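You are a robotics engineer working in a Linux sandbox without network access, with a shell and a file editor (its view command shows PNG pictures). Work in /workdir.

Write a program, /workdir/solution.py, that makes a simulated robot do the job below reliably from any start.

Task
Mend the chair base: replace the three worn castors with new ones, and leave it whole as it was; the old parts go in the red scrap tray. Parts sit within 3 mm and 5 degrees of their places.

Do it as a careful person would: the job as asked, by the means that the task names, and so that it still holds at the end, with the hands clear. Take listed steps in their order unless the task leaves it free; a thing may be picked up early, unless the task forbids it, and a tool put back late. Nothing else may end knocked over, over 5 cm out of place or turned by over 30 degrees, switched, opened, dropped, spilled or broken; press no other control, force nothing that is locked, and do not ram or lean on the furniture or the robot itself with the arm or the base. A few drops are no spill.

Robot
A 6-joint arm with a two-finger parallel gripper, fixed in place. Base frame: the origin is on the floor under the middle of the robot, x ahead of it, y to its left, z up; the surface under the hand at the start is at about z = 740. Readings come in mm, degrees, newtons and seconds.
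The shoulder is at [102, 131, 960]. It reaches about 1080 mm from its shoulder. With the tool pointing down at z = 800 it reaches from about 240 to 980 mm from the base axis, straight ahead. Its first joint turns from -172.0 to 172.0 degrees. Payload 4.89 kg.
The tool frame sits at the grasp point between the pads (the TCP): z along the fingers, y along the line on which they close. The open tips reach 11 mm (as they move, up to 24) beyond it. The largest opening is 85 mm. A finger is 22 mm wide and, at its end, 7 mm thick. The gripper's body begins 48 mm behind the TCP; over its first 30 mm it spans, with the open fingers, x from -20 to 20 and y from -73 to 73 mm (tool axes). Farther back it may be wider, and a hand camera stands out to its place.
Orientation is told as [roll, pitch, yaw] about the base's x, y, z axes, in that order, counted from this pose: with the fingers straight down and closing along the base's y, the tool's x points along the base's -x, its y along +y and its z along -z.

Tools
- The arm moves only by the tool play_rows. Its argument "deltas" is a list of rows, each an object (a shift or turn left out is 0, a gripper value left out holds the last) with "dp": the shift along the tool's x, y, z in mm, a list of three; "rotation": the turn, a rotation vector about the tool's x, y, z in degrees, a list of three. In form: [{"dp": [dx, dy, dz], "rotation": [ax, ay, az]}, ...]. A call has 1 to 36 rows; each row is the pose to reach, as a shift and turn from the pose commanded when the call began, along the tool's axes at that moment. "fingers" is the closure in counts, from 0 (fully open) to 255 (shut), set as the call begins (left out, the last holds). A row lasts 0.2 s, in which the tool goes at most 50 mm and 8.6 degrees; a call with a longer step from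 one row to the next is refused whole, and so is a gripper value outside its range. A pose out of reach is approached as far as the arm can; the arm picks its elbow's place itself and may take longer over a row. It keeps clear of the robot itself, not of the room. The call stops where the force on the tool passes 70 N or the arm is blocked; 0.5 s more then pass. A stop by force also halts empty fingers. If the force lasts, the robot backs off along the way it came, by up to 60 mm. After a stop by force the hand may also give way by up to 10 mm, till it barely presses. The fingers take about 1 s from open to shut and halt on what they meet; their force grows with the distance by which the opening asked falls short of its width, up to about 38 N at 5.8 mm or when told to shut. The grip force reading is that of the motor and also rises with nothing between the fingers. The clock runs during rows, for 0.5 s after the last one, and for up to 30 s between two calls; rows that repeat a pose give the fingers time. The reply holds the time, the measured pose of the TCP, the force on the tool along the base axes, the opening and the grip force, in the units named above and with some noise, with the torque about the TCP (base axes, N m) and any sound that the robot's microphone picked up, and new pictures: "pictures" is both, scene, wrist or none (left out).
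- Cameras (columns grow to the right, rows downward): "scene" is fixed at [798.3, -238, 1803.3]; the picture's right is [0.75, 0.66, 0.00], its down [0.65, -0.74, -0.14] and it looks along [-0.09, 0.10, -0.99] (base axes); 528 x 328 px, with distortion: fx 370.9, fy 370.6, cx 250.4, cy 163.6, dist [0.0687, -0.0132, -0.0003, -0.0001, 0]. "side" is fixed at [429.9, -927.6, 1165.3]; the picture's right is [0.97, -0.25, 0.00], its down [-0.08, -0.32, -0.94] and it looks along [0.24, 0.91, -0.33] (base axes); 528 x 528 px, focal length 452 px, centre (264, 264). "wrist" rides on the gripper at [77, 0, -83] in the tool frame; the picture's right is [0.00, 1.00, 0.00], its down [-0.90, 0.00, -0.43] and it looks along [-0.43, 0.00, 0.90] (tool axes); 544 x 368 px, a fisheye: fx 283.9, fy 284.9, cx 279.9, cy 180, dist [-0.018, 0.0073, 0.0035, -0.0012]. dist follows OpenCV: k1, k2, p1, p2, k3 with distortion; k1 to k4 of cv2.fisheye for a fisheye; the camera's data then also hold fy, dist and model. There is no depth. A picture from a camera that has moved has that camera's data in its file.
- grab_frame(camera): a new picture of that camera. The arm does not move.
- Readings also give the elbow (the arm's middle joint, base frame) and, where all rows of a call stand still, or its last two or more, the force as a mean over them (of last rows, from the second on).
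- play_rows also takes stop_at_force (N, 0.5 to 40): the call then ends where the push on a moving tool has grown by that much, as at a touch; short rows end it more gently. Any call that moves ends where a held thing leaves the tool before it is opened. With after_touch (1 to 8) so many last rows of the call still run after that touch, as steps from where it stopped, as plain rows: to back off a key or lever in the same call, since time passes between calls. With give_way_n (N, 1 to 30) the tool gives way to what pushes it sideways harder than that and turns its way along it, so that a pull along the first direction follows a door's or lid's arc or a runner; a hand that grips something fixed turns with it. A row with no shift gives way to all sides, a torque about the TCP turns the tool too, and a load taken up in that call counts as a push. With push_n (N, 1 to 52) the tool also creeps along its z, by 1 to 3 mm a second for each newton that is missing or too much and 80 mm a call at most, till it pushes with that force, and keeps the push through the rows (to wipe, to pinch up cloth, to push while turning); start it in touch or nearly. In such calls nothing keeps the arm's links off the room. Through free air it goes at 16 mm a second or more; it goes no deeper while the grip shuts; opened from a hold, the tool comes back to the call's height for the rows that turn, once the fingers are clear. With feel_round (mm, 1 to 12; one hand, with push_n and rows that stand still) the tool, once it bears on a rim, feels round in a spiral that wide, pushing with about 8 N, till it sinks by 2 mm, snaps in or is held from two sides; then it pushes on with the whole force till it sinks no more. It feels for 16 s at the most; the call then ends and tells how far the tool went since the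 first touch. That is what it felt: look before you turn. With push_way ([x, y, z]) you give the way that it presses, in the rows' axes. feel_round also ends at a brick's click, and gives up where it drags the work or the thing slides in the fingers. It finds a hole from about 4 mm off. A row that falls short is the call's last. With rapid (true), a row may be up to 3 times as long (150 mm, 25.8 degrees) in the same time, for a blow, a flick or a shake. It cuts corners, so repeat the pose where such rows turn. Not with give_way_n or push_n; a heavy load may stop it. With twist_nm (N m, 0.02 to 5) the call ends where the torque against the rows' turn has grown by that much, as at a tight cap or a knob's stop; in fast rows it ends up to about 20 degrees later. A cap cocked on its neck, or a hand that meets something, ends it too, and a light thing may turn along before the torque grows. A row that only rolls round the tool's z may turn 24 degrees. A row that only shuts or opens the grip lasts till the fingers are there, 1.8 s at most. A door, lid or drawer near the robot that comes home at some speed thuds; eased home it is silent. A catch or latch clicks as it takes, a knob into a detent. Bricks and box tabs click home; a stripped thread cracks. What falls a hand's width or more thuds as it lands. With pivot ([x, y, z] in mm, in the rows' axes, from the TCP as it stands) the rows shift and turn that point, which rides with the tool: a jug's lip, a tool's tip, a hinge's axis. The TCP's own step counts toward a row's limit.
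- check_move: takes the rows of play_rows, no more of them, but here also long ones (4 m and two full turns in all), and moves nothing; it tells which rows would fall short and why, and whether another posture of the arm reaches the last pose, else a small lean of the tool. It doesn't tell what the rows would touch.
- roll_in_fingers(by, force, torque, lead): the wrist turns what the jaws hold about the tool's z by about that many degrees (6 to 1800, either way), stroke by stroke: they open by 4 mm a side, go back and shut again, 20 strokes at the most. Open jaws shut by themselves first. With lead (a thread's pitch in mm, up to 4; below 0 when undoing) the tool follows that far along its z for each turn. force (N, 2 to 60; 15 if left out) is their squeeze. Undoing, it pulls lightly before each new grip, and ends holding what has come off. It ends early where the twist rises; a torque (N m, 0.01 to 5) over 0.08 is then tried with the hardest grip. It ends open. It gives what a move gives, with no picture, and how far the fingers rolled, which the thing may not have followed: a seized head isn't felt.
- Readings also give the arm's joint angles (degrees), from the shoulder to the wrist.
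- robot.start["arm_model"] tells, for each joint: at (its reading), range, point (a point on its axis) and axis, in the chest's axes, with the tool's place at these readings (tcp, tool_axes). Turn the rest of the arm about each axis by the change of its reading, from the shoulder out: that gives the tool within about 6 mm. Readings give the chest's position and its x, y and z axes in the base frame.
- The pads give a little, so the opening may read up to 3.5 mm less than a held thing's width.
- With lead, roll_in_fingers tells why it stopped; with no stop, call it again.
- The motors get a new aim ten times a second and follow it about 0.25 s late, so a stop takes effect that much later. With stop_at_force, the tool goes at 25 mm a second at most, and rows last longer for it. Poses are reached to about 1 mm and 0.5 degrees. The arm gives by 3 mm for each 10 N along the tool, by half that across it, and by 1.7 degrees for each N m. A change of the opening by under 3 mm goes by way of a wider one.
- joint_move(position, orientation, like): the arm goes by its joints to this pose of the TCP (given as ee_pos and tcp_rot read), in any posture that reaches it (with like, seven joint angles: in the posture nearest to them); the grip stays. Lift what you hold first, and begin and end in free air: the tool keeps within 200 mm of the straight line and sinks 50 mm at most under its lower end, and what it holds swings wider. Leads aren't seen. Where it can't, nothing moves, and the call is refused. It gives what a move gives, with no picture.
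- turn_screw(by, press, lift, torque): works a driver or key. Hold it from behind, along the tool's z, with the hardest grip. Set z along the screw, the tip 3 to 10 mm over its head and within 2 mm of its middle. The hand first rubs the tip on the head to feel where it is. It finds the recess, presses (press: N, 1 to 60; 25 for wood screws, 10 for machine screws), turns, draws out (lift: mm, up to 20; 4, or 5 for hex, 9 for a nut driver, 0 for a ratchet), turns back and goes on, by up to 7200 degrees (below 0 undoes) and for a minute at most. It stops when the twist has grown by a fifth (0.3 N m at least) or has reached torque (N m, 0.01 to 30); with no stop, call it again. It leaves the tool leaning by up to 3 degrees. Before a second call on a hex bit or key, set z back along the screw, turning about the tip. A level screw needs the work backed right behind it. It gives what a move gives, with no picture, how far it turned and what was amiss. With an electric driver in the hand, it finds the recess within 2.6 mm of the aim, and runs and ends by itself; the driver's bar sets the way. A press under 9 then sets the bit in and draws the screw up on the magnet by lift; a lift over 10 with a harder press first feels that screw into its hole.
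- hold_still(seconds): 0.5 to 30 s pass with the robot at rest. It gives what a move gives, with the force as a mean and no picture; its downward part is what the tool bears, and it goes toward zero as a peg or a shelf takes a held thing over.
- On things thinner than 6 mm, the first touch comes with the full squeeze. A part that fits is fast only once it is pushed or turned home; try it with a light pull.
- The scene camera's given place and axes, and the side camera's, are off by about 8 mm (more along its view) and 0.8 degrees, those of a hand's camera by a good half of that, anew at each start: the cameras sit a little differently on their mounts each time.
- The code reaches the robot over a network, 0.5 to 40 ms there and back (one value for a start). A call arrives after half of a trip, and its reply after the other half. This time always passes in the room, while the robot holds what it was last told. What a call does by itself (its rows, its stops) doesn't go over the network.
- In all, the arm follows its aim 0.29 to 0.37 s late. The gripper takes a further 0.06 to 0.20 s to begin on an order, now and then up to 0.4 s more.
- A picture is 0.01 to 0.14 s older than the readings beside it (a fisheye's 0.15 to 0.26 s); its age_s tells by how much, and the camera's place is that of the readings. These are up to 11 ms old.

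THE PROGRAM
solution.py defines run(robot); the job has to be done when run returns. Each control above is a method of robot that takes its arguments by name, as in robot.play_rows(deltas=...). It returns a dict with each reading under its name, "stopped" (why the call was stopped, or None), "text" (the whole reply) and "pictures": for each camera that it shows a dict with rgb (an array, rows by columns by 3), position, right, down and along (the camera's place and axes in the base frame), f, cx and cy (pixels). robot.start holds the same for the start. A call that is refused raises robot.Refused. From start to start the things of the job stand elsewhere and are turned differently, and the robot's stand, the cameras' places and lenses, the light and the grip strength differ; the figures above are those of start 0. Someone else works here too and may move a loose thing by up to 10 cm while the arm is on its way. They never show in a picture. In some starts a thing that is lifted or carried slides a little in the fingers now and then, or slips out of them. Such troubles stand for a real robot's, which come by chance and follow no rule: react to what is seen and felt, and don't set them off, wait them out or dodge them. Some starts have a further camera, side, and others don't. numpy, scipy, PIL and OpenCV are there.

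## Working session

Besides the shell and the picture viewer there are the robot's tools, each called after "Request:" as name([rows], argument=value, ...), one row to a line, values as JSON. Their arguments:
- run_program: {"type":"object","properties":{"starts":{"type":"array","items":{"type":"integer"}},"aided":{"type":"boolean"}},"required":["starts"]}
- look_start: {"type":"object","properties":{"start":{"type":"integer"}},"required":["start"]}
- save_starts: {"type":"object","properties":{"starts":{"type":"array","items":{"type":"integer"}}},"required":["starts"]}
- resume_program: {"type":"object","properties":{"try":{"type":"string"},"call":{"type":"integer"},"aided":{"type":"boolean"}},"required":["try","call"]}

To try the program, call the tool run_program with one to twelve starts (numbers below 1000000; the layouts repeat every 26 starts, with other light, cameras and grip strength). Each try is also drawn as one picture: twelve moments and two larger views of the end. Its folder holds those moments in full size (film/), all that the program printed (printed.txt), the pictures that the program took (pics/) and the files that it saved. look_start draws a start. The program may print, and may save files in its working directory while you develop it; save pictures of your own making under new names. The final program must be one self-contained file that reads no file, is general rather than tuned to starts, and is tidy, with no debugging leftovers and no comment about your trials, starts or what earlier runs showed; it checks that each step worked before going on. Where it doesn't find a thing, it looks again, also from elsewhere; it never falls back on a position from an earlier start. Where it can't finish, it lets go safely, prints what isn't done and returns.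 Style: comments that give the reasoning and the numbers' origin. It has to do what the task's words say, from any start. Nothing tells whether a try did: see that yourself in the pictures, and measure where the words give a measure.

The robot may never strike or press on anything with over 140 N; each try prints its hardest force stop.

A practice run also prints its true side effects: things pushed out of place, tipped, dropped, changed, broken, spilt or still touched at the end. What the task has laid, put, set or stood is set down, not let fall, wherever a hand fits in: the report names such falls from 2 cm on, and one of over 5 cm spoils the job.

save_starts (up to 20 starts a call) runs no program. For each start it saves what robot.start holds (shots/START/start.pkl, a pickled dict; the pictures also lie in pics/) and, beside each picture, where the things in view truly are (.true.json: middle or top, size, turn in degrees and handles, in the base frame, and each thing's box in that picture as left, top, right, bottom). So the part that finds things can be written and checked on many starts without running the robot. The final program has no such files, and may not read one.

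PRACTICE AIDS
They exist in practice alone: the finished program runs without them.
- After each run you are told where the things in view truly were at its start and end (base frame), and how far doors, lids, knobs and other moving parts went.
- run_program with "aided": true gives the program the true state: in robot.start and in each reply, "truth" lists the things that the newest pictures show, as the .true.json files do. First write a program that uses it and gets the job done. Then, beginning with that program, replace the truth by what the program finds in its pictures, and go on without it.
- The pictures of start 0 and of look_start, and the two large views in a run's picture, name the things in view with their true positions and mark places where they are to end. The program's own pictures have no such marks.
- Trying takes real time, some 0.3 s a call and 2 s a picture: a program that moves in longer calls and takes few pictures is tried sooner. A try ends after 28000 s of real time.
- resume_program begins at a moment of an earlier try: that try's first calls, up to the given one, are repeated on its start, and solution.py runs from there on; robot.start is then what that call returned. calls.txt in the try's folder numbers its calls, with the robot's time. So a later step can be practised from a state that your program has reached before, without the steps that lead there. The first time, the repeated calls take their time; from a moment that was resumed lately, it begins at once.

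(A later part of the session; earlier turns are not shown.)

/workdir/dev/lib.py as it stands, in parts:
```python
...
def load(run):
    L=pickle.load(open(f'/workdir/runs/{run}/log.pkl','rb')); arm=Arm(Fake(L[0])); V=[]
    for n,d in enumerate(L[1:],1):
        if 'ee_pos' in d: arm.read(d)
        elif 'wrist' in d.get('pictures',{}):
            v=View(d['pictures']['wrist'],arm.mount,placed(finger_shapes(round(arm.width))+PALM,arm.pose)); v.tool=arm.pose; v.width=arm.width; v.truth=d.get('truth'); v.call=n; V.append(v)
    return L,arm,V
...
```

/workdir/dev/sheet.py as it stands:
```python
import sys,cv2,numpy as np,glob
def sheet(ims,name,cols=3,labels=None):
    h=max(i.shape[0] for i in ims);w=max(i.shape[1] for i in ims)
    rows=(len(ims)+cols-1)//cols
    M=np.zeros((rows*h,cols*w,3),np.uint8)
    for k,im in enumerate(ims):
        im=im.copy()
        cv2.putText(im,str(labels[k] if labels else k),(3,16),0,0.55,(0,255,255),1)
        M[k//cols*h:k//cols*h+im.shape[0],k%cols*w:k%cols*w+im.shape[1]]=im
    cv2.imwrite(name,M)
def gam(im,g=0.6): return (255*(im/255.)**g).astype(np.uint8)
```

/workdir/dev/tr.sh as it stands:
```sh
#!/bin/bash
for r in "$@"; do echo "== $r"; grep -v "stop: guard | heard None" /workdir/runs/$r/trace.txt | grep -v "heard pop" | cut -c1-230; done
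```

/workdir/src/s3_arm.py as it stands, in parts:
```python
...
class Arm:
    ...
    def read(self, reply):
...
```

```bash
cd /workdir; dev/tr.sh 021_start126 | grep -B5 -A9 "no free way" | grep -v -E "seated|worn \[" | cut -c1-190; export OMP_NUM_THREADS=1 OPENBLAS_NUM_THREADS=1; cat > dev/audit.py <<'E'
from lib import *
import glob,re
for r in sorted(g for a in sys.argv[1:] for g in glob.glob(f'/workdir/runs/{a}_*')):
    L=pickle.load(open(r+'/log.pkl','rb')); tr=open(r+'/trace.txt').read()
    F=max(np.linalg.norm(d['ft_force']) for d in L if 'ft_force' in d)
    g=[(n,d['asked'][1].get('stop_at_force')) for n,d in enumerate(L) if n and d.get('stopped') and d['asked'][1].get('stop_at_force') not in (2.5,14,None)]
    thud=[n for n,d in enumerate(L) if 'thud' in str(d.get('heard'))]
    turns=[np.linalg.norm(np.array(m.split(),float)) for m in re.findall(r'in hand: shift \[[^\]]*\] turn \[([^\]]*)\]',tr)]
    print(r[-12:],'Fmax %.0f'%F,'guards',g,'thud',thud,'grasps',tr.count('] taken'),'drags',tr.count('dragged'),'feel',tr.count('FEEL'),'inhand %.0f'%max(turns),'real',re.findall(r'(\d+)s\] end',tr))
E
python3 dev/audit.py 020 021
```

```text
[59 742s] let go [667.7  44.  767.6] yaw -172.9 tilt 42.1 lean -0.2
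[64 764s] measured 2 [667.8  44.4 767.7] yaw -172.9 tilt 42.4 lean -0.5 | true d=[-0.2 -0.6  1.7] yaw -173.0 tilt 42
[64 1009s] plan [ 530.9 -395.8  880. ] c2.0 r0.0 g0.0 w46/66 lean 10>32 out1 tilt>42
[72 1057s] taken worn c2.0 g0.0 w 46.1 lean 10
[77 1095s] in hand: shift [ 0.7  1.  -0.6] turn [-0.1 -0.6  0.2] tip [ 0.1  1.2 -0.3] [489.7   7.8 810. ] yaw 29.0 tilt 41.7 lean -0.1 | true d=[ 0.7 -1.2  2. ] yaw 29.0 tilt 42
[77 1095s] deliver TROUBLE there is no free way
[88 1192s] stock: base [ 605.1 -185.6  740.9] mount [ 1.4 -0.3 -1.5] tray [585.5  33.5 740.9] top [ 297.5 -595.7] [939.1 429. ] rack [ 399.4 -410.   740.9] bare 347
[88 1192s]     new [ 487.8 -310.5  762.9] yaw 162.1 tilt 37.3 lean 1.3
[88 1192s]     new [ 694.  -322.7  773.9] yaw 77.4 tilt 117.5 lean 0.2
[88 1192s]     new [ 617.2 -458.2  763. ] yaw -73.6 tilt 41.2 lean 0.3
[88 1315s] plan [ 643.8 -346.2 1038.9] c1.6 r0.0 g0.0 w46/None lean 18>33 out1 tilt>42
[94 1417s] in hand: shift [-0.2  0.1 -0.4] turn [-0.1 -0.2  0. ] tip [-0.3  0.2 -0.4] [480.4  -0.6 824.3] yaw 29.0 tilt 42.4 lean -0.2 | true d=[ 0.4 -1.6  2.3] yaw 29.0 tilt 43
020_start104 Fmax 10 guards [] thud [] grasps 7 drags 0 feel 0 inhand 3 real ['1379']
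020_start105 Fmax 6 guards [] thud [] grasps 8 drags 1 feel 1 inhand 2 real ['1665']
020_start106 Fmax 10 guards [] thud [] grasps 7 drags 0 feel 0 inhand 4 real ['1462']
020_start107 Fmax 6 guards [] thud [] grasps 8 drags 0 feel 0 inhand 1 real ['1434']
020_start108 Fmax 12 guards [] thud [] grasps 6 drags 0 feel 0 inhand 2 real ['1197']
020_start109 Fmax 13 guards [(166, 10), (198, 10)] thud [198, 288] grasps 13 drags 1 feel 1 inhand 180 real ['2577']
020_start110 Fmax 13 guards [] thud [] grasps 6 drags 1 feel 0 inhand 2 real ['1913']
020_start111 Fmax 12 guards [] thud [] grasps 9 drags 0 feel 0 inhand 2 real ['1477']
020_start112 Fmax 7 guards [] thud [] grasps 9 drags 0 feel 1 inhand 3 real ['1611']
020_start113 Fmax 11 guards [] thud [] grasps 9 drags 1 feel 0 inhand 2 real ['1749']
020_start114 Fmax 13 guards [] thud [] grasps 7 drags 2 feel 0 inhand 3 real ['1762']
020_start115 Fmax 12 guards [] thud [] grasps 8 drags 1 feel 0 inhand 2 real ['1542']
021_start116 Fmax 11 guards [] thud [] grasps 7 drags 0 feel 1 inhand 24 real ['1552']
021_start117 Fmax 13 guards [] thud [] grasps 8 drags 1 feel 0 inhand 2 real ['1781']
021_start118 Fmax 5 guards [] thud [] grasps 8 drags 0 feel 1 inhand 2 real ['1698']
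021_start119 Fmax 11 guards [] thud [] grasps 7 drags 0 feel 0 inhand 2 real ['1539']
021_start120 Fmax 9 guards [(159, 10)] thud [] grasps 9 drags 1 feel 0 inhand 9 real ['1916']
021_start121 Fmax 12 guards [] thud [] grasps 7 drags 0 feel 0 inhand 4 real ['1564']
021_start122 Fmax 10 guards [] thud [] grasps 10 drags 0 feel 0 inhand 2 real ['1901']
021_start123 Fmax 11 guards [] thud [] grasps 8 drags 0 feel 0 inhand 4 real ['1722']
021_start124 Fmax 7 guards [] thud [] grasps 7 drags 0 feel 0 inhand 1 real ['1667']
021_start125 Fmax 7 guards [] thud [] grasps 7 drags 0 feel 1 inhand 1 real ['1542']
021_start126 Fmax 10 guards [] thud [] grasps 7 drags 0 feel 0 inhand 2 real ['1969']
021_start136 Fmax 4 guards [(193, 10)] thud [] grasps 9 drags 1 feel 1 inhand 7 real ['1987']
```

```bash
cd /workdir && ls && wc -l src/* && cat dev/build.sh && cat src/s0_head* src/s1_parts*
```

```text
dev
pics
runs
shots
solution.py
src
src_bak1
src_bak2
src_bak3
src_bak4
src_bak5
start0
trace.txt
   143 src/s0_head.py
   134 src/s1_parts.py
   235 src/s2_view.py
   249 src/s3_arm.py
   374 src/s4_find.py
   409 src/s5_scene.py
   410 src/s6_plan.py
   308 src/s7_job.py
  2262 total
#!/bin/bash
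# build.sh [extra dev file appended]
cd /workdir; cat src/s[0-9]*.py $1 > solution.py
import collections
import contextlib
import functools
import itertools

import cv2
import numpy as np
from scipy.spatial import ConvexHull
from scipy.spatial.distance import cdist
from scipy.spatial.transform import Rotation

X, Y, Z = np.eye(3)


# ---------------------------------------------------------------- poses
# A pose is a 4 x 4 matrix; lengths are mm and angles degrees throughout.

def unit(v):
    v = np.asarray(v, float)
    return v / (np.linalg.norm(v, axis=-1, keepdims=True) + 1e-12)


def turn(vector):
    """The rotation matrix of a rotation vector."""
    return Rotation.from_rotvec(np.radians(vector)).as_matrix()


def turn_of(matrix):
    """The rotation vector of a rotation matrix."""
    return np.degrees(Rotation.from_matrix(matrix).as_rotvec())


def pose(place=(0, 0, 0), axes=np.eye(3)):
    T = np.eye(4)
    T[:3, :3], T[:3, 3] = axes, place
    return T


def inverse(T):
    return pose(-T[:3, :3].T @ T[:3, 3], T[:3, :3].T)


def apply(T, points):
    return np.asarray(points, float) @ T[:3, :3].T + T[:3, 3]


def shifted(T, by):
    return pose(T[:3, 3] + by, T[:3, :3])


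def nudged(T, step):
    """T after a shift step[:3] and a turn step[3:] about its own origin, both in the outer axes."""
    return pose(T[:3, 3] + step[:3], turn(step[3:]) @ T[:3, :3])


def apart(A, B):
    """Distance and angle between two poses."""
    return np.linalg.norm(A[:3, 3] - B[:3, 3]), np.linalg.norm(turn_of(A[:3, :3].T @ B[:3, :3]))


def between(A, B, share):
    return pose(A[:3, 3] + share * (B[:3, 3] - A[:3, 3]), A[:3, :3] @ turn(share * turn_of(A[:3, :3].T @ B[:3, :3])))


def heading(angle):
    return np.array([np.cos(np.radians(angle)), np.sin(np.radians(angle)), 0.0 * angle])


def bearing(v):
    return np.degrees(np.arctan2(v[1], v[0]))


def best_of(pairs):
    """The pair whose first item, its score, is highest."""
    return max(pairs, key=lambda pair: pair[0])


# ---------------------------------------------------------------- solids

class Solid:
    """A convex body: corners for outlines, faces for sight lines and clearance.

    tone tells how its outline shows: DARK (black plastic) gets brighter outwards, WARM (red or
    wood) gets bluer outwards, PALE may go either way; None only hides things or is in the way.
    """
    DARK, PALE, WARM = 1, 2, 3

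    def __init__(self, corners, tone=None, faces=None):
        self.corners, self.tone = np.asarray(corners, float), tone
        if faces is None:
            faces = ConvexHull(self.corners).equations
            faces = faces[np.unique(faces.round(3) + 0.0, axis=0, return_index=True)[1]]
        self.faces = faces
        self.low, self.high = self.corners.min(0), self.corners.max(0)
        self.middle = (self.low + self.high) / 2
        self.radius = np.linalg.norm(self.corners - self.middle, axis=1).max()

    def at(self, T):
        normals = self.faces[:, :3] @ T[:3, :3].T
        return Solid(apply(T, self.corners), self.tone,
                     np.column_stack([normals, self.faces[:, 3] - normals @ T[:3, 3]]))

    def distance(self, points):
        """Never more than the true distance; below zero inside."""
        return (points @ self.faces[:, :3].T + self.faces[:, 3]).max(-1)

    def entry(self, eye, rays):
        """How far each unit ray from eye runs before it enters; inf where it passes by."""
        out = np.full(len(rays), np.inf)
        to = self.middle - eye
        along = rays @ to
        near = np.flatnonzero((to @ to - along ** 2 < self.radius ** 2) & (along > -self.radius))
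        if len(near):
            slope = rays[near] @ self.faces[:, :3].T
            slope[slope == 0] = 1e-12
            t = -(self.faces[:, :3] @ eye + self.faces[:, 3]) / slope
            enter = np.where(slope < 0, t, -np.inf).max(1)
            leave = np.where(slope > 0, t, np.inf).min(1)
            out[near] = np.where((enter < leave) & (leave > 0), enter, np.inf)
        return out


def placed(solids, T):
    return [s.at(T) for s in solids]


def first_hit(solids, eye, rays):
    out = np.full(len(rays), np.inf)
    for s in solids:
        out = np.minimum(out, s.entry(eye, rays))
    return out


def box(xs, ys, zs):
    return np.array(list(itertools.product(xs, ys, zs)), float)


def lathe(profile, axis=2, about=(0, 0, 0), sides=28, arc=None):
    """Corners of a body of revolution; profile lists (radius, place along the axis)."""
    angles = np.radians(np.linspace(*arc, sides) if arc else np.arange(sides) * 360.0 / sides)
    first, second = [np.eye(3)[k] for k in range(3) if k != axis]
    ring = np.outer(np.cos(angles), first) + np.outer(np.sin(angles), second)
    return np.concatenate([r * ring + h * np.eye(3)[axis] for r, h in profile]) + about


# ---------------------------------------------------------------- the parts
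# Dimensions come from fitting these shapes to calibrated close-up pictures.

TABLE = 740.0           # the task's rough height of the surface; the survey measures it
STEM_X = 18.0           # a castor's frame: origin mid-axle, y along the axle, stem towards -z
STEM_TIP = np.array([STEM_X, 0, -58.0])
CASTOR_WIDTH = 46.0     # across the wheels' faces
STEM_DEPTH = 21.5       # how far the stem goes into its socket
LEG_LENGTH = 240.0      # hub to socket
SOCKET_TOP = 102.5      # over the table
SEATED = 139.5          # a seated castor's axle over the table
TRAY = np.array([139.0, 64.0, 50.0])     # half length, half width, height
TRAY_FLOOR = 4.0
RACK = np.array([128.0, 45.0, 28.0])
# A castor with a level axle rests at these tilts from stem-down, with its axle this high.
RESTS = {42.3: 34.5, 71.0: 29.4, 117.0: 25.3, 146.0: 25.0}


def castor_shape(tone, hub, pieces=1):
    """Stem, neck and web, then the wheels and the hood. In one piece the hood is a full half drum."""
    wheel = [(24.8, 7.9), (24.8, 20.2), (23.3, 21.5), (16.0, 23.2)]
    web = np.concatenate([lathe([(4.8, -22), (4.8, 6)], about=(23.7, 0, 0), sides=8),
                          lathe([(hub, -4.5), (hub, 4.5)], axis=1, sides=12)])
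    hood, arcs = list(itertools.product((27, 29.4), (-22.8, 22.8))), np.linspace(184.7, 355.3, pieces + 1)
    return [Solid(lathe([(5.4, -35), (5.4, -56), (3.9, -58)], about=(STEM_X, 0, 0), sides=12), Solid.PALE),
            Solid(lathe([(9.6, -35), (9.6, -22)], about=(STEM_X, 0, 0), sides=14), tone),
            Solid(web, tone),
            Solid(lathe(wheel, axis=1, sides=24), tone),
            Solid(lathe([(r, -y) for r, y in wheel], axis=1, sides=24), tone),
            *(Solid(lathe(hood, axis=1, sides=12 // pieces + 1, arc=arc), tone) for arc in zip(arcs, arcs[1:]))]


# A worn castor is grey, and tangled thread fills the gap between its wheels.
NEW_SHAPE, WORN_SHAPE = castor_shape(Solid.DARK, 5), castor_shape(Solid.PALE, 23)
NEAR_SHAPE = castor_shape(Solid.DARK, 5, 4)     # between the fingers, the hood's hollow shows
BLACK_PARTS, DRUM = NEW_SHAPE[1:], NEW_SHAPE[3:]
# A castor as an obstacle: wheels with hood, neck, stem.
CASTOR_BULK = [Solid(np.concatenate([lathe([(25.5, -23), (25.5, 23)], axis=1, sides=14),
                                     lathe([(30, -23), (30, 23)], axis=1, sides=8, arc=(184, 356))])),
               Solid(lathe([(10, -36), (10, -12)], about=(STEM_X, 0, 0), sides=8)),
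               Solid(lathe([(6, -36), (6, -58)], about=(STEM_X, 0, 0), sides=6))]


def base_shape():
    leg = np.concatenate([box([30], [-21.7, 21.7], [31.3, 73.8]), box([230], [-12.4, 12.4], [76.6, 94.0])])
    boss = lathe([(15.8, 71.6), (15.8, SOCKET_TOP - 0.3)], about=(LEG_LENGTH, 0, 0), sides=18)
    star = [Solid(c, Solid.DARK).at(pose(axes=turn(72 * k * Z))) for k in range(5) for c in (leg, boss)]
    return star + [Solid(lathe([(39, 0), (39, 92), (30, 102)], sides=12)),
                   Solid(lathe([(62, 0), (62, 13)], sides=16))]


def block(half_length, half_width, height, tone=None):
    return Solid(box([-half_length, half_length], [-half_width, half_width], [0, height]), tone)


BASE_SHAPE = base_shape()
RACK_SHAPE = [block(*RACK, Solid.WARM)]
TRAY_SHAPE = [Solid(np.concatenate([lathe([(8, 0), (10, TRAY[2])], sides=8, about=corner) for corner in
                                    box([10 - TRAY[0], TRAY[0] - 10], [10 - TRAY[1], TRAY[1] - 10], [0])]),
                    Solid.WARM)]
TRAY_BULK = ([block(TRAY[0], TRAY[1], TRAY_FLOOR)]
             + [block(2.5, TRAY[1], TRAY[2]).at(pose(s * (TRAY[0] - 1) * X)) for s in (1, -1)]
             + [block(TRAY[0], 2.5, TRAY[2]).at(pose(s * (TRAY[1] - 1) * Y)) for s in (1, -1)])
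# The robot's own dark plate, mast and foot, from the point where its first two axes meet.
STAND = [Solid(box([-190, 125], [-235, 140], [-230, -160])),
         Solid(lathe([(40, -160), (40, 900)], about=(-135, -172, 0), sides=10)),
         Solid(lathe([(85, -160), (85, 70)], sides=12))]


# ---------------------------------------------------------------- the hand

OPEN = 85.0


@functools.lru_cache(maxsize=None)
def finger_shapes(width):
    """The two fingers at an opening, in the tool frame. Each rides on a 57.5 mm parallelogram."""
    half = width / 2
    swing = np.arcsin((half - 5.7) / 57.5)
    joint = np.array([half + 7.5, 57.5 * np.cos(swing) - 77.5])
    crank = 0.575 - swing
    elbow = np.array([30.6 + 31.7 * np.cos(crank), -83.5 + 31.7 * np.sin(crank)])
    knuckle = joint + (18, -6.5)

    def link(ends, half_x, radius):
        return np.concatenate([lathe([(radius, -half_x), (radius, half_x)], axis=0, sides=8, about=(0, *e))
                               for e in ends])

    one = [box([-11, 11], [half, half + 7.5], [joint[1] + 7, joint[1] + 44.5]),
           box([-8, 8], [half + 4, half + 13], [joint[1], joint[1] + 38]),
           link([joint, (13.2, -77.5)], 19.5, 6.2),
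           link([joint, knuckle, elbow, (30.6, -83.5)], 14.5, 6.5)]
    return [Solid(c * (1, side, 1)) for side in (1, -1) for c in one]


PALM = [Solid(np.concatenate([box([-19, 19], [-20, 20], [-63]), box([-19, 19], [-43, 43], [-80, -100])])),
        Solid(box([-57, -36], [-15, 15], [-120, -76]))]
CAMERA_CUBE = Solid(box([-14, 14], [-14, 14], [-14, 14])).at(pose((83, 0, -95.5), turn(-25.5 * Y)))


def skin(solids, gap):
    """Points over the solids' surfaces, about gap apart, corners first."""
    out = []
    for s in solids:
        triangles = s.corners[ConvexHull(s.corners).simplices]
        shares = np.array([(a, b, 12 - a - b) for a in range(13) for b in range(13 - a)]) / 12
        points = np.concatenate([s.corners, (shares @ triangles).reshape(-1, 3)])
        while len(points):
            out.append(points[0])
            points = points[np.linalg.norm(points - points[0], axis=1) > gap]
    return np.array(out)


def balls(points, radius):
    return np.column_stack([points, np.full(len(points), float(radius))])


@functools.lru_cache(maxsize=None)
def hand_balls(width):
    """The hand as balls (x, y, z, radius) in the tool frame: fine at the tips, coarse further back."""
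    fingers = finger_shapes(width)
    body = [(0, 0, z) for z in range(-120, -290, -20)]
    # The task gives the body's front as 48 mm behind the TCP, nearer than it looks.
    front = box(np.arange(-18, 19, 9), np.arange(-18, 19, 9), [-50])
    return np.concatenate([balls(skin(fingers[0::4] + fingers[1::4], 7), 0),
                           balls(skin(fingers[2::4] + fingers[3::4], 11), 1.5),
                           balls(skin(PALM + [CAMERA_CUBE], 13), 2), balls(front, 4),
                           balls(body, 41), balls([(45, 0, -116), (60, 0, -108)], 10),
                           balls(lathe([(26, -98)], sides=8), 14)])


CASTOR_SKIN = skin(NEW_SHAPE[:2] + DRUM, 7)
```

```bash
cd /workdir && cat src/s2_view* src/s3_arm*
```

```text
# ---------------------------------------------------------------- pictures

class View:
    """A picture with its camera. mount is the hand camera's correction, shared by all its views."""

    def __init__(self, picture, mount=None, hand=()):
        self.rgb = cv2.GaussianBlur(np.asarray(picture['rgb'], np.float32), (0, 0), 0.7)
        self.lens = picture
        u, _, v = np.linalg.svd(np.column_stack([picture[k] for k in ('right', 'down', 'along')]))
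        self.told = pose(picture['position'], u @ v)
        self.mount = [np.eye(4)] if mount is None else mount
        self.hand = list(hand)
        # The brightest channel keeps the wood apart from black, the blue one keeps wood and tray from grey.
        # The tray's shaded floor is as dim as lit black plastic, so strong red counts as brightness too.
        self.bright = self.rgb.max(2) + 2 * np.maximum(self.rgb[..., 0] - 1.6 * self.rgb[..., 1], 0)
        self.channels = np.dstack([self.bright, self.rgb[..., 2]])
        self.level = float(np.percentile(self.rgb.max(2), 75))
        self.white = self.level * np.array([1, 0.95, 0.84])     # the table's colour, until it is measured

    def roughness(self):
        """From 0 on the smooth table, grain and soft shadows included, to 1 among sharp edges."""
        soft = cv2.GaussianBlur(self.rgb[..., 2], (0, 0), 0.7)
        bend = abs(soft - cv2.GaussianBlur(soft, (0, 0), 1.6)) / self.level
        return cv2.GaussianBlur(np.clip(bend / 0.012 - 0.3, 0, 1), (0, 0), 1.5)

    @property
    def pose(self):
        return self.told @ self.mount[0]

    @property
    def eye(self):
        return self.pose[:3, 3]

    def pixels(self, points, camera=None):
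        T = self.pose if camera is None else camera
        q = (np.asarray(points, float) - T[:3, 3]) @ T[:3, :3]
        k = self.lens.get('dist', np.zeros(5))
        if self.lens.get('model') == 'fisheye':
            r = np.hypot(q[..., 0], q[..., 1]) + 1e-9
            t = np.minimum(np.arctan2(r, q[..., 2]), 1.4)
            t = t * (1 + t ** 2 * (k[0] + t ** 2 * (k[1] + t ** 2 * (k[2] + t ** 2 * k[3]))))
            x, y = t * q[..., 0] / r, t * q[..., 1] / r
        else:
            depth = np.maximum(q[..., 2], 1.0)
            x, y = np.clip(q[..., 0] / depth, -1.5, 1.5), np.clip(q[..., 1] / depth, -1.5, 1.5)
            r2 = x * x + y * y
            s = 1 + r2 * (k[0] + r2 * (k[1] + r2 * k[4]))
            x, y = (x * s + 2 * k[2] * x * y + k[3] * (r2 + 2 * x * x),
                    y * s + 2 * k[3] * x * y + k[2] * (r2 + 2 * y * y))
        return np.stack([self.lens['f'] * x + self.lens['cx'],
                         self.lens.get('fy', self.lens['f']) * y + self.lens['cy']], -1)

    def inside(self, uv, border=3):
        h, w = self.bright.shape
        ok = (uv[..., 0] > border) & (uv[..., 0] < w - 1 - border)
        ok &= (uv[..., 1] > border) & (uv[..., 1] < h - 1 - border)
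        if self.lens.get('model') == 'fisheye':
            # The corners lie outside the lens's image circle, and the palm fills the lowest rows.
            ok &= uv[..., 1] < h - 12
            ok &= np.hypot(uv[..., 0] - self.lens['cx'], uv[..., 1] - self.lens['cy']) < self.lens['f']
        return ok

    def sample(self, image, uv):
        shape = uv.shape[:-1]
        flat = uv.reshape(-1, 2).astype(np.float32)
        n = len(flat)
        flat = np.concatenate([flat, np.zeros((512 - n % 512, 2), np.float32)]).reshape(-1, 512, 2)
        out = cv2.remap(image, flat, None, cv2.INTER_LINEAR, borderMode=cv2.BORDER_REPLICATE)
        return out.reshape((-1,) + image.shape[2:])[:n].reshape(shape + image.shape[2:])

    def sees(self, points, solids=()):
        """Which points lie in the picture with neither the hand nor one of the solids before them."""
        flat = points.reshape(-1, 3)
        ok = self.inside(self.pixels(flat))
        to = flat[ok] - self.eye
        ok[ok] = first_hit(self.hand + list(solids), self.eye, unit(to)) > np.linalg.norm(to, axis=1)
        return ok.reshape(points.shape[:-1])


def outline(view, solids, others, spacing=3.0):
    """Points on the solids' outlines that ought to show as edges, with outward normals and tones.

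    A point is left out where something hides it, or where black lies before black.
    """
    eye = view.eye
    points, outwards, owners = [], [], []
    for n, solid in enumerate(solids):
        ahead = unit(solid.middle - eye)
        to = solid.corners - eye
        depth = to @ ahead
        if solid.tone is None or depth.min() < 10:
            continue
        first = unit(np.cross(ahead, X if abs(ahead[0]) < 0.8 else Y))
        flat = to @ np.column_stack([first, np.cross(ahead, first)]) / depth[:, None] * view.lens['f']
        ring = cv2.convexHull(flat.astype(np.float32), returnPoints=False).ravel()
        after = np.roll(ring, -1)
        length = np.linalg.norm(flat[after] - flat[ring], axis=1)
        ends = np.cumsum(length)
        marks = np.arange(spacing / 2, ends[-1], spacing)
        side = np.searchsorted(ends, marks)
        share = 1 - (ends[side] - marks) / length[side]
        a, b = solid.corners[ring[side]], solid.corners[after[side]]
        p = a + (b - a) * share[:, None]
        out = unit(np.cross(b - a, p - eye))
        points.append(p)
        outwards.append(out * np.sign(out @ (eye - solid.corners.mean(0)))[:, None])
        owners.append(np.full(len(p), n))
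    if not points:
        return np.zeros((0, 3)), np.zeros((0, 2)), np.zeros(0, int)
    p, out, owner = np.concatenate(points), np.concatenate(outwards), np.concatenate(owners)
    keep = view.inside(view.pixels(p))
    p, out, owner = p[keep], out[keep], owner[keep]
    far = np.linalg.norm(p - eye, axis=1)
    tone = np.array([s.tone or 0 for s in solids])[owner]
    # The sight line is tested 1.5 pixels outside the outline, where the edge's bright side is read.
    rays = unit(p + out * (1.5 * far / view.lens['f'])[:, None] - eye)
    keep = np.ones(len(p), bool)
    for solid in list(solids) + list(others) + view.hand:
        hit = solid.entry(eye, rays)
        keep &= hit > far + 2
        if solid.tone != Solid.PALE:
            keep &= ~(np.isfinite(hit) & (tone != Solid.PALE) & ((tone == Solid.WARM) | (solid.tone != Solid.WARM)))
    p, out, tone, far = p[keep], out[keep], tone[keep], far[keep]
    along = view.pixels(p + np.cross(out, unit(p - eye))) - view.pixels(p)
    normal = unit(along[:, ::-1] * (1, -1))
    normal *= np.sign(((view.pixels(p + out) - view.pixels(p)) * normal).sum(1))[:, None]
    return p, normal, tone


def edges(view, points, normals, tones, reach):
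    """For each outline point: how many pixels outwards the picture's edge lies, and how clear it is."""
    steps = np.arange(-reach - 1, reach + 1.01, 0.5)
    uv = view.pixels(points)[:, None] + steps[:, None] * normals[:, None]
    line = view.sample(view.channels, uv)
    line = np.where((tones == Solid.DARK)[:, None], line[..., 0], line[..., 1])
    slope = (line[:, 2:] - line[:, :-2]) / view.level
    slope = np.where((tones == Solid.PALE)[:, None], abs(slope), slope)
    steps = steps[1:-1]
    peak = (slope[:, 1:-1] >= slope[:, :-2]) & (slope[:, 1:-1] > slope[:, 2:]) & (slope[:, 1:-1] > 0.012)
    merit = np.where(peak, np.sqrt(abs(slope[:, 1:-1])) * np.exp(-0.7 * (steps[1:-1] / reach) ** 2), 0)
    best, rows = merit.argmax(1) + 1, np.arange(len(points))
    a, b, c = slope[rows, best - 1], slope[rows, best], slope[rows, best + 1]
    offset = steps[best] + 0.25 * np.clip((a - c) / np.minimum(a - 2 * b + c, -1e-6), -1, 1)
    # A rise of a tenth of the table's brightness within a pixel is a fully clear edge.
    return offset, np.where(merit.max(1) > 0, np.clip(b / 0.1, 0, 1), 0.0)


class Body:
    """A thing with a pose, a shape to look for and a bulk to keep clear of."""

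    def __init__(self, T, shape, bulk=None):
        self.pose, self.shape, self.bulk = T, shape, shape if bulk is None else bulk

    @property
    def place(self):
        return self.pose[:3, 3]

    @property
    def worn(self):
        return self.shape is WORN_SHAPE

    def solids(self):
        return placed(self.shape, self.pose)

    def obstacles(self):
        return placed(self.bulk, self.pose)


# How far a fit may move a body, as standard deviations of shift (x, y, z) and turn (x, y, z).
FREE = np.array([20, 20, 20, 30, 30, 30.0])
UPRIGHT = np.array([20, 20, 20, 0.01, 0.01, 30])
ON_TABLE = np.array([20, 20, 0.01, 0.01, 0.01, 30])
IN_HAND = np.array([5, 1, 5, 0.3, 8, 0.3])         # tool axes: it can only slide along the pads
MOUNT_PLAY = np.array([5, 5, 5, 0.5, 0.5, 0.5])      # the task's figure for the hand camera


def fit(bodies, views, others, reaches, play=FREE, calibrate=False, axes=np.eye(3)):
    """Moves the bodies until their outlines lie on the pictures' edges, searching ever closer by.

    play counts along the given axes. With calibrate, the hand camera's mount is fitted as well.
    """
    count = 6 * (len(bodies) + 1)
    prior = 1 / np.concatenate([np.tile(play, len(bodies)), MOUNT_PLAY * (1 if calibrate else 1e-4)]) ** 2
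    moved = np.zeros(count)
    for reach in reaches:
        solids = [b.solids() for b in bodies]
        rows, offsets, weights = [], [], []
        for n, body in enumerate(bodies):
            around = list(others) + [s for m, group in enumerate(solids) if m != n for s in group]
            for view in views:
                p, normal, tone = outline(view, solids[n], around)
                if len(p) == 0:
                    continue
                offset, clear = edges(view, p, normal, tone, reach)
                uv, camera = view.pixels(p), view.pose
                gain = np.column_stack([((view.pixels(p + 0.1 * e) - uv) * normal).sum(1) * 10 for e in (X, Y, Z)])
                row = np.zeros((len(p), count))
                row[:, 6 * n:6 * n + 3] = gain @ axes
                row[:, 6 * n + 3:6 * n + 6] = np.radians(np.cross(p - body.place, gain)) @ axes
                row[:, -6:-3] = -gain @ camera[:3, :3]
                row[:, -3:] = -np.radians(np.cross(p - camera[:3, 3], gain)) @ camera[:3, :3]
                rows.append(row)
                offsets.append(offset)
                weights.append(clear)
        if not rows:
            return
        J, offset, clear = np.concatenate(rows), np.concatenate(offsets), np.concatenate(weights)
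        step = np.zeros(count)
        for scale in (1.0, 0.5, 0.3, 0.25, 0.25):
            # Cauchy weights shed the edges of other things; a wide search counts as a rough one.
            w = clear / (1 + ((offset - J @ step) / (scale * reach)) ** 2) * (2 / reach) ** 2
            step = np.linalg.solve(J.T @ (J * w[:, None]) + np.diag(prior), J.T @ (w * offset) - prior * moved)
        moved += step
        for n, body in enumerate(bodies):
            body.pose = nudged(body.pose, (step[6 * n:6 * n + 6].reshape(2, 3) @ axes.T).ravel())
        if calibrate:
            views[0].mount[0] = views[0].mount[0] @ pose(step[-6:-3], turn(step[-3:]))


def support(body, views, others, within=1.2):
    """The share of a body's visible outline that the pictures bear out, and the points counted."""
    good = total = 0
    solids = body.solids()
    for view in views:
        p, normal, tone = outline(view, solids, others)
        if len(p):
            offset, clear = edges(view, p, normal, tone, within + 1)
            # Grey on a grey table never makes a strong edge, so less is asked of it.
            clear = np.minimum(clear * np.where(tone == Solid.PALE, 3, 1.5), 1)
            good += (clear * np.exp(-0.5 * (offset / within) ** 2)).sum()
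            total += len(p)
    return good / max(total, 1), total


# ---------------------------------------------------------------- the arm

class Trouble(Exception):
    """A step did not work; the caller looks again and tries anew."""


class Slip(Trouble):
    """The castor has left the hand."""


class Kinematics:
    """Closed-form joint angles of the elbow-up, wrist-down posture in which the arm starts."""

    def __init__(self, start):
        model = start['arm_model']
        p = np.array(model['point'], float) + start['chest position']
        tcp = np.array(model['tcp'], float) + start['chest position']
        side, along = np.array(model['axis'][1], float), np.array(model['tool_axes'][2], float)
        self.base = np.array([p[0, 0], p[0, 1], p[1, 2]])
        self.tool = (tcp - p[5]) @ along
        wrist = tcp - self.tool * along
        self.upper, self.fore, self.hand = (np.linalg.norm(np.cross(v, side))
                                            for v in (p[3] - p[1], p[4] - p[3], wrist - p[4]))
        self.shoulder_side, self.fore_side, self.wrist_side = ((v - self.base) @ side for v in (p[1], p[4], wrist))
        self.limits = np.delete(np.array(model['range'], float), 2, 0)
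        # A nearly straight elbow and a nearly aligned wrist are singular, so both are kept away.
        # With the wrist bent to 146 degrees the hand can meet the forearm; 3 are always kept in hand.
        self.limits[2, 0], self.limits[4] = 14, (14, 148)
        # Nothing is seen of the room behind, so the elbow stays within 370 mm of the first axis there.
        self.limits[1, 0] = -41

    def frame(self, places, along):
        """For tool places and directions: wrist centre, arm plane (out, side) and the wrist's link."""
        wrist = places - self.tool * along
        to = wrist - self.base
        radius = np.maximum(np.hypot(to[..., 0], to[..., 1]), self.wrist_side + 1e-6)
        first = np.arctan2(to[..., 1], to[..., 0]) - np.arcsin(self.wrist_side / radius)
        out = np.stack([np.cos(first), np.sin(first), 0 * first], -1)
        side = np.cross(Z, out)
        return wrist, out, side, unit(np.cross(along, side))

    def solve(self, poses):
        """Joint angles, the degrees left to the nearest limit, and the links as balls."""
        x, along = poses[:, :3, 0], poses[:, :3, 2]
        wrist, out, side, link = self.frame(poses[:, :3, 3], along)
        end = wrist - self.hand * link
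        r, h = ((end - self.base) * out).sum(1), end[:, 2] - self.base[2]
        bend = np.arccos(np.clip((r * r + h * h - self.upper ** 2 - self.fore ** 2)
                                 / (2 * self.upper * self.fore), -1, 1))
        lift = np.arctan2(r, h) - np.arctan2(self.fore * np.sin(bend), self.upper + self.fore * np.cos(bend))
        q = np.degrees(np.column_stack([
            np.arctan2(out[:, 1], out[:, 0]), lift, bend, lift + bend + np.arctan2(link[:, 2], (link * out).sum(1)),
            np.arccos(np.clip((along * side).sum(1), -1, 1)),
            np.arctan2((np.cross(-link, x) * along).sum(1), -(link * x).sum(1))]))
        spare = np.minimum(q - self.limits[:, 0], self.limits[:, 1] - q).min(1)
        elbow = self.base + self.upper * (np.sin(lift)[:, None] * out + np.cos(lift)[:, None] * Z)
        inner = end + (self.fore_side - self.wrist_side) * side
        links = [(wrist - 45 * link, 52), (end + 25 * link, 58), (end - 25 * link, 58), ((end + inner) / 2, 55),
                 (inner - 25 * side, 62)] + [(inner + s * (elbow + self.fore_side * side - inner), 58)
                                             for s in (0, 0.15, 0.3, 0.5, 0.7, 0.85, 1)]
        # The hand and wrist must stay off the robot's own column and upper arm.
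        shoulder = self.base + self.shoulder_side * side
        for point in (wrist, end, inner, poses[:, :3, 3] - 110 * along):
            for a, b in ((shoulder, elbow + self.shoulder_side * side), (self.base - 400 * Z, self.base + 20 * Z)):
                share = np.clip(((point - a) * (b - a)).sum(-1) / ((b - a) ** 2).sum(-1), 0, 1)
                gap = np.linalg.norm(point - a - share[:, None] * (b - a), axis=1)
                spare = np.where(gap < 165, -1, spare)
        return q, spare, np.stack([balls(*ball) for ball in links], 1)

    def leg(self, A, B, gap=12.0):
        """Poses from A (left out) to B. The last joint turns evenly, so it never crosses its limit."""
        roll = self.solve(np.array([A, B]))[0][:, 5]
        distance, angle = apart(A, B)
        count = int(np.ceil(max(distance / gap, angle / 4, abs(roll[1] - roll[0]) / 4, 1)))
        share = np.arange(1, count + 1)[:, None] / count
        poses = np.tile(np.eye(4), (count, 1, 1))
        poses[:, :3, 3] = A[:3, 3] + share * (B[:3, 3] - A[:3, 3])
        if angle < 12 and abs(roll[1] - roll[0]) < 180:
            poses[:, :3, :3] = A[:3, :3] @ turn(share * turn_of(A[:3, :3].T @ B[:3, :3]))
            return poses
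        along = unit(A[:3, 2] + share * (B[:3, 2] - A[:3, 2]))
        link = self.frame(poses[:, :3, 3], along)[3]
        roll = np.radians(roll[0] + share * (roll[1] - roll[0]))
        x = -np.cos(roll) * link - np.sin(roll) * np.cross(along, link)
        poses[:, :3, :3] = np.stack([x, np.cross(along, x), along], -1)
        return poses

    def path(self, stations, gap=12.0):
        return np.concatenate([stations[:1]] + [self.leg(a, b, gap) for a, b in zip(stations, stations[1:])])


FAR = 30.0      # clearances are not told apart beyond this


def clearance(world_balls, solids, table=-np.inf):
    """For each set of balls (sets by balls by 4): the least gap to the solids and the table."""
    sets, each = world_balls.shape[:2]
    flat = world_balls.reshape(-1, 4)
    gaps = np.minimum(flat[:, 2] - flat[:, 3] - table, FAR)
    least, most = (flat[:, :3] - flat[:, 3:]).min(0) - FAR, (flat[:, :3] + flat[:, 3:]).max(0) + FAR
    solids = [s for s in solids if (s.high > least).all() and (s.low < most).all()]
    low = np.flatnonzero(flat[:, 2] - flat[:, 3] < max([s.high[2] for s in solids], default=-np.inf) + FAR)
    x, y, reach = flat[low, 0], flat[low, 1], flat[low, 3] + FAR
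    for s in solids:
        near = low[(x + reach > s.low[0]) & (x - reach < s.high[0]) & (y + reach > s.low[1]) & (y - reach < s.high[1])]
        near = near[flat[near, 2] - flat[near, 3] < s.high[2] + FAR]
        gaps[near] = np.minimum(gaps[near], s.distance(flat[near, :3]) - flat[near, 3])
    return gaps.reshape(sets, each).min(1)


def lowest(poses, local_balls):
    """The height of the lowest of the balls, which are given in a moving frame, at each of its poses."""
    return (poses[:, 2, :3] @ local_balls[:, :3].T - local_balls[:, 3]).min(1) + poses[:, 2, 3]


def carried(poses, local_balls):
    """Balls given in a moving frame, at each of its poses."""
    out = np.empty((len(poses), len(local_balls), 4))
    out[..., :3] = local_balls[:, :3] @ poses[:, :3, :3].transpose(0, 2, 1) + poses[:, None, :3, 3]
    out[..., 3] = local_balls[:, 3]
    return out


class Arm:
    """Moves the robot. Rows count from the commanded pose, so that pose is kept track of here."""
    DOWN = np.diag([-1.0, 1.0, -1.0])

    def __init__(self, robot):
        self.robot = robot
        self.kinematics = Kinematics(robot.start)
        self.mount = [np.eye(4)]
        self.sounds = []
        self.held = None        # the pose, in the tool frame, of the castor between the fingers
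        self.held_width = 0.0
        self.read(robot.start)
        self.aim = self.pose
        self.camera = inverse(self.pose) @ View(robot.start['pictures']['wrist']).told

    def read(self, reply):
        self.pose = pose(reply['ee_pos'],
                         Rotation.from_euler('xyz', reply['tcp_rot'], degrees=True).as_matrix() @ self.DOWN)
        self.force = np.array(reply.get('mean force', reply['ft_force']), float)
        self.width = float(reply['grip_width'])
        self.squeeze = float(reply['grasp_force'])
        self.stopped = reply['stopped']
        self.sounds += [word for line in reply['text'].splitlines() if line.startswith('heard')
                        for word in ('snap', 'pop', 'thud') if word in line]

    def play(self, poses, **options):
        """One call through the poses; tells whether it ran to its end."""
        back = inverse(self.aim)
        rows = [{'dp': (back @ T)[:3, 3].tolist(), 'rotation': turn_of((back @ T)[:3, :3]).tolist()} for T in poses]
        try:
            self.read(self.robot.play_rows(deltas=rows, **options))
        except self.robot.Refused as refusal:
            raise Trouble(f'a move was refused: {refusal}') from None
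        if self.stopped:
            self.aim = self.pose if 'now the measured' in self.stopped else self.stopped_on([self.aim] + list(poses))
        else:
            self.aim = poses[-1]
        if self.held is not None and self.width < self.held_width - 8:
            self.held = None
            raise Slip('a castor slipped out of the fingers')
        return not self.stopped

    def stopped_on(self, poses):
        """A stop leaves the commanded pose on the rows' line, as far along as the tool got."""
        here = self.pose[:3, 3]
        places = np.array([T[:3, 3] for T in poses])
        steps = np.diff(places, axis=0)
        shares = np.clip(((here - places[:-1]) * steps).sum(1) / ((steps ** 2).sum(1) + 1e-9), 0, 1)
        line = [between(a, b, share) for a, b, share in zip(poses, poses[1:], shares)]
        return min(line, key=lambda T: np.dot(apart(T, self.pose), (1, 0.5)))

    def follow(self, stations, speed=180.0, guard=None):
        """Goes through the stations at up to speed mm/s; with guard, it stops at that many newtons."""
        path = self.kinematics.path([self.aim] + list(stations), gap=min(speed * 0.05, 4.0))
        # A row lasts 0.2 s and may turn 8.6 degrees; a degree is paced like 4.5 mm at full speed.
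        steps = np.array([apart(a, b) for a, b in zip(path, path[1:])])
        time = np.concatenate([[0], np.cumsum(np.maximum(steps[:, 0] / (0.2 * speed), steps[:, 1] / 7.5) + 1e-9)])
        ramp = min(1.0, time[-1] / 4)
        marks = np.linspace(ramp, time[-1] - ramp, int(np.ceil(time[-1] - 2 * ramp)) + 1)
        rows = []
        for mark in [ramp / 3, *marks, time[-1] - ramp / 3]:
            k = min(np.searchsorted(time, mark), len(path) - 1)
            rows.append(between(path[k - 1], path[k], (mark - time[k - 1]) / (time[k] - time[k - 1])))
        rows += [path[-1]] * 2
        options = {} if guard is None else {'stop_at_force': guard}
        return all(self.play(rows[k:k + 36], **options) for k in range(0, len(rows), 36))

    def go(self, stations, **options):
        """As follow, for a move that should meet nothing."""
        if not self.follow(stations, **options):
            raise Trouble(f'a move was cut short: {self.stopped}')
        distance, angle = apart(self.pose, self.aim)
        if distance > 2.5 or angle > 1:
            # The arm misses by 1 mm and 0.5 degrees at most, so track of the commanded pose was lost.
            self.aim = self.pose if angle > 0.6 else pose(self.pose[:3, 3], self.aim[:3, :3])
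            if distance > 15 or not self.follow(stations[-1:], speed=25, guard=10):
                raise Trouble(f'a move ended {distance:.0f} mm short')

    def settle(self, T):
        """Takes out the millimetre by which the arm misses a pose."""
        for _ in range(2):
            distance, angle = apart(self.pose, T)
            if distance < 0.4 and angle < 0.3:
                return
            self.go([T @ inverse(self.pose) @ self.aim], speed=40)

    def feel_in(self, newtons):
        """Presses straight down and feels round, 5 mm wide, for a hole to sink into."""
        self.play([self.aim] * 5, push_n=newtons, feel_round=5, push_way=(-self.aim[2, :3]).tolist())
        if 'now the measured' not in (self.stopped or ''):
            # The commanded pose crept along, and lies beyond the tool by the arm's give of 0.25 mm a newton.
            self.aim = pose(self.pose[:3, 3] - 0.25 * self.force, self.aim[:3, :3])

    def fingers(self, width):
        """Opens to a width, or shuts with the full force for 0. A count is a third of a millimetre."""
        counts = 255 if width == 0 else int(np.clip(round((OPEN - width) * 3), 0, 255))
        self.play([self.aim] * 5, fingers=counts)

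    def view(self, camera='wrist', of_held=False):
        picture = self.robot.grab_frame(camera=camera)['pictures'][camera]
        if camera != 'wrist':
            return View(picture)
        hand = finger_shapes(round(self.width)) + PALM
        if self.held is not None and not of_held:
            hand += placed(CASTOR_BULK, self.held)
        return View(picture, self.mount, placed(hand, self.pose))

    @staticmethod
    def balls(width, held):
        """The hand, and the castor in it, in the tool frame."""
        hand = hand_balls(round(width))
        return hand if held is None else np.concatenate([hand, balls(apply(held, CASTOR_SKIN), 0)])

    def room(self, poses, width, solids, table, held=None):
        """The least gap of hand, arm and held castor at each pose; below zero where out of reach."""
        poses = np.asarray(poses)
        _, spare, links = self.kinematics.solve(poses)
        gaps = np.where(spare > 3, clearance(links, solids, table), -FAR)
        local = self.balls(width, held)
        todo = np.flatnonzero(gaps > 0)
        for k in range(0, len(todo), 400):
            some = todo[k:k + 400]
            gaps[some] = np.minimum(gaps[some], clearance(carried(poses[some], local), solids, table))
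        return gaps
```

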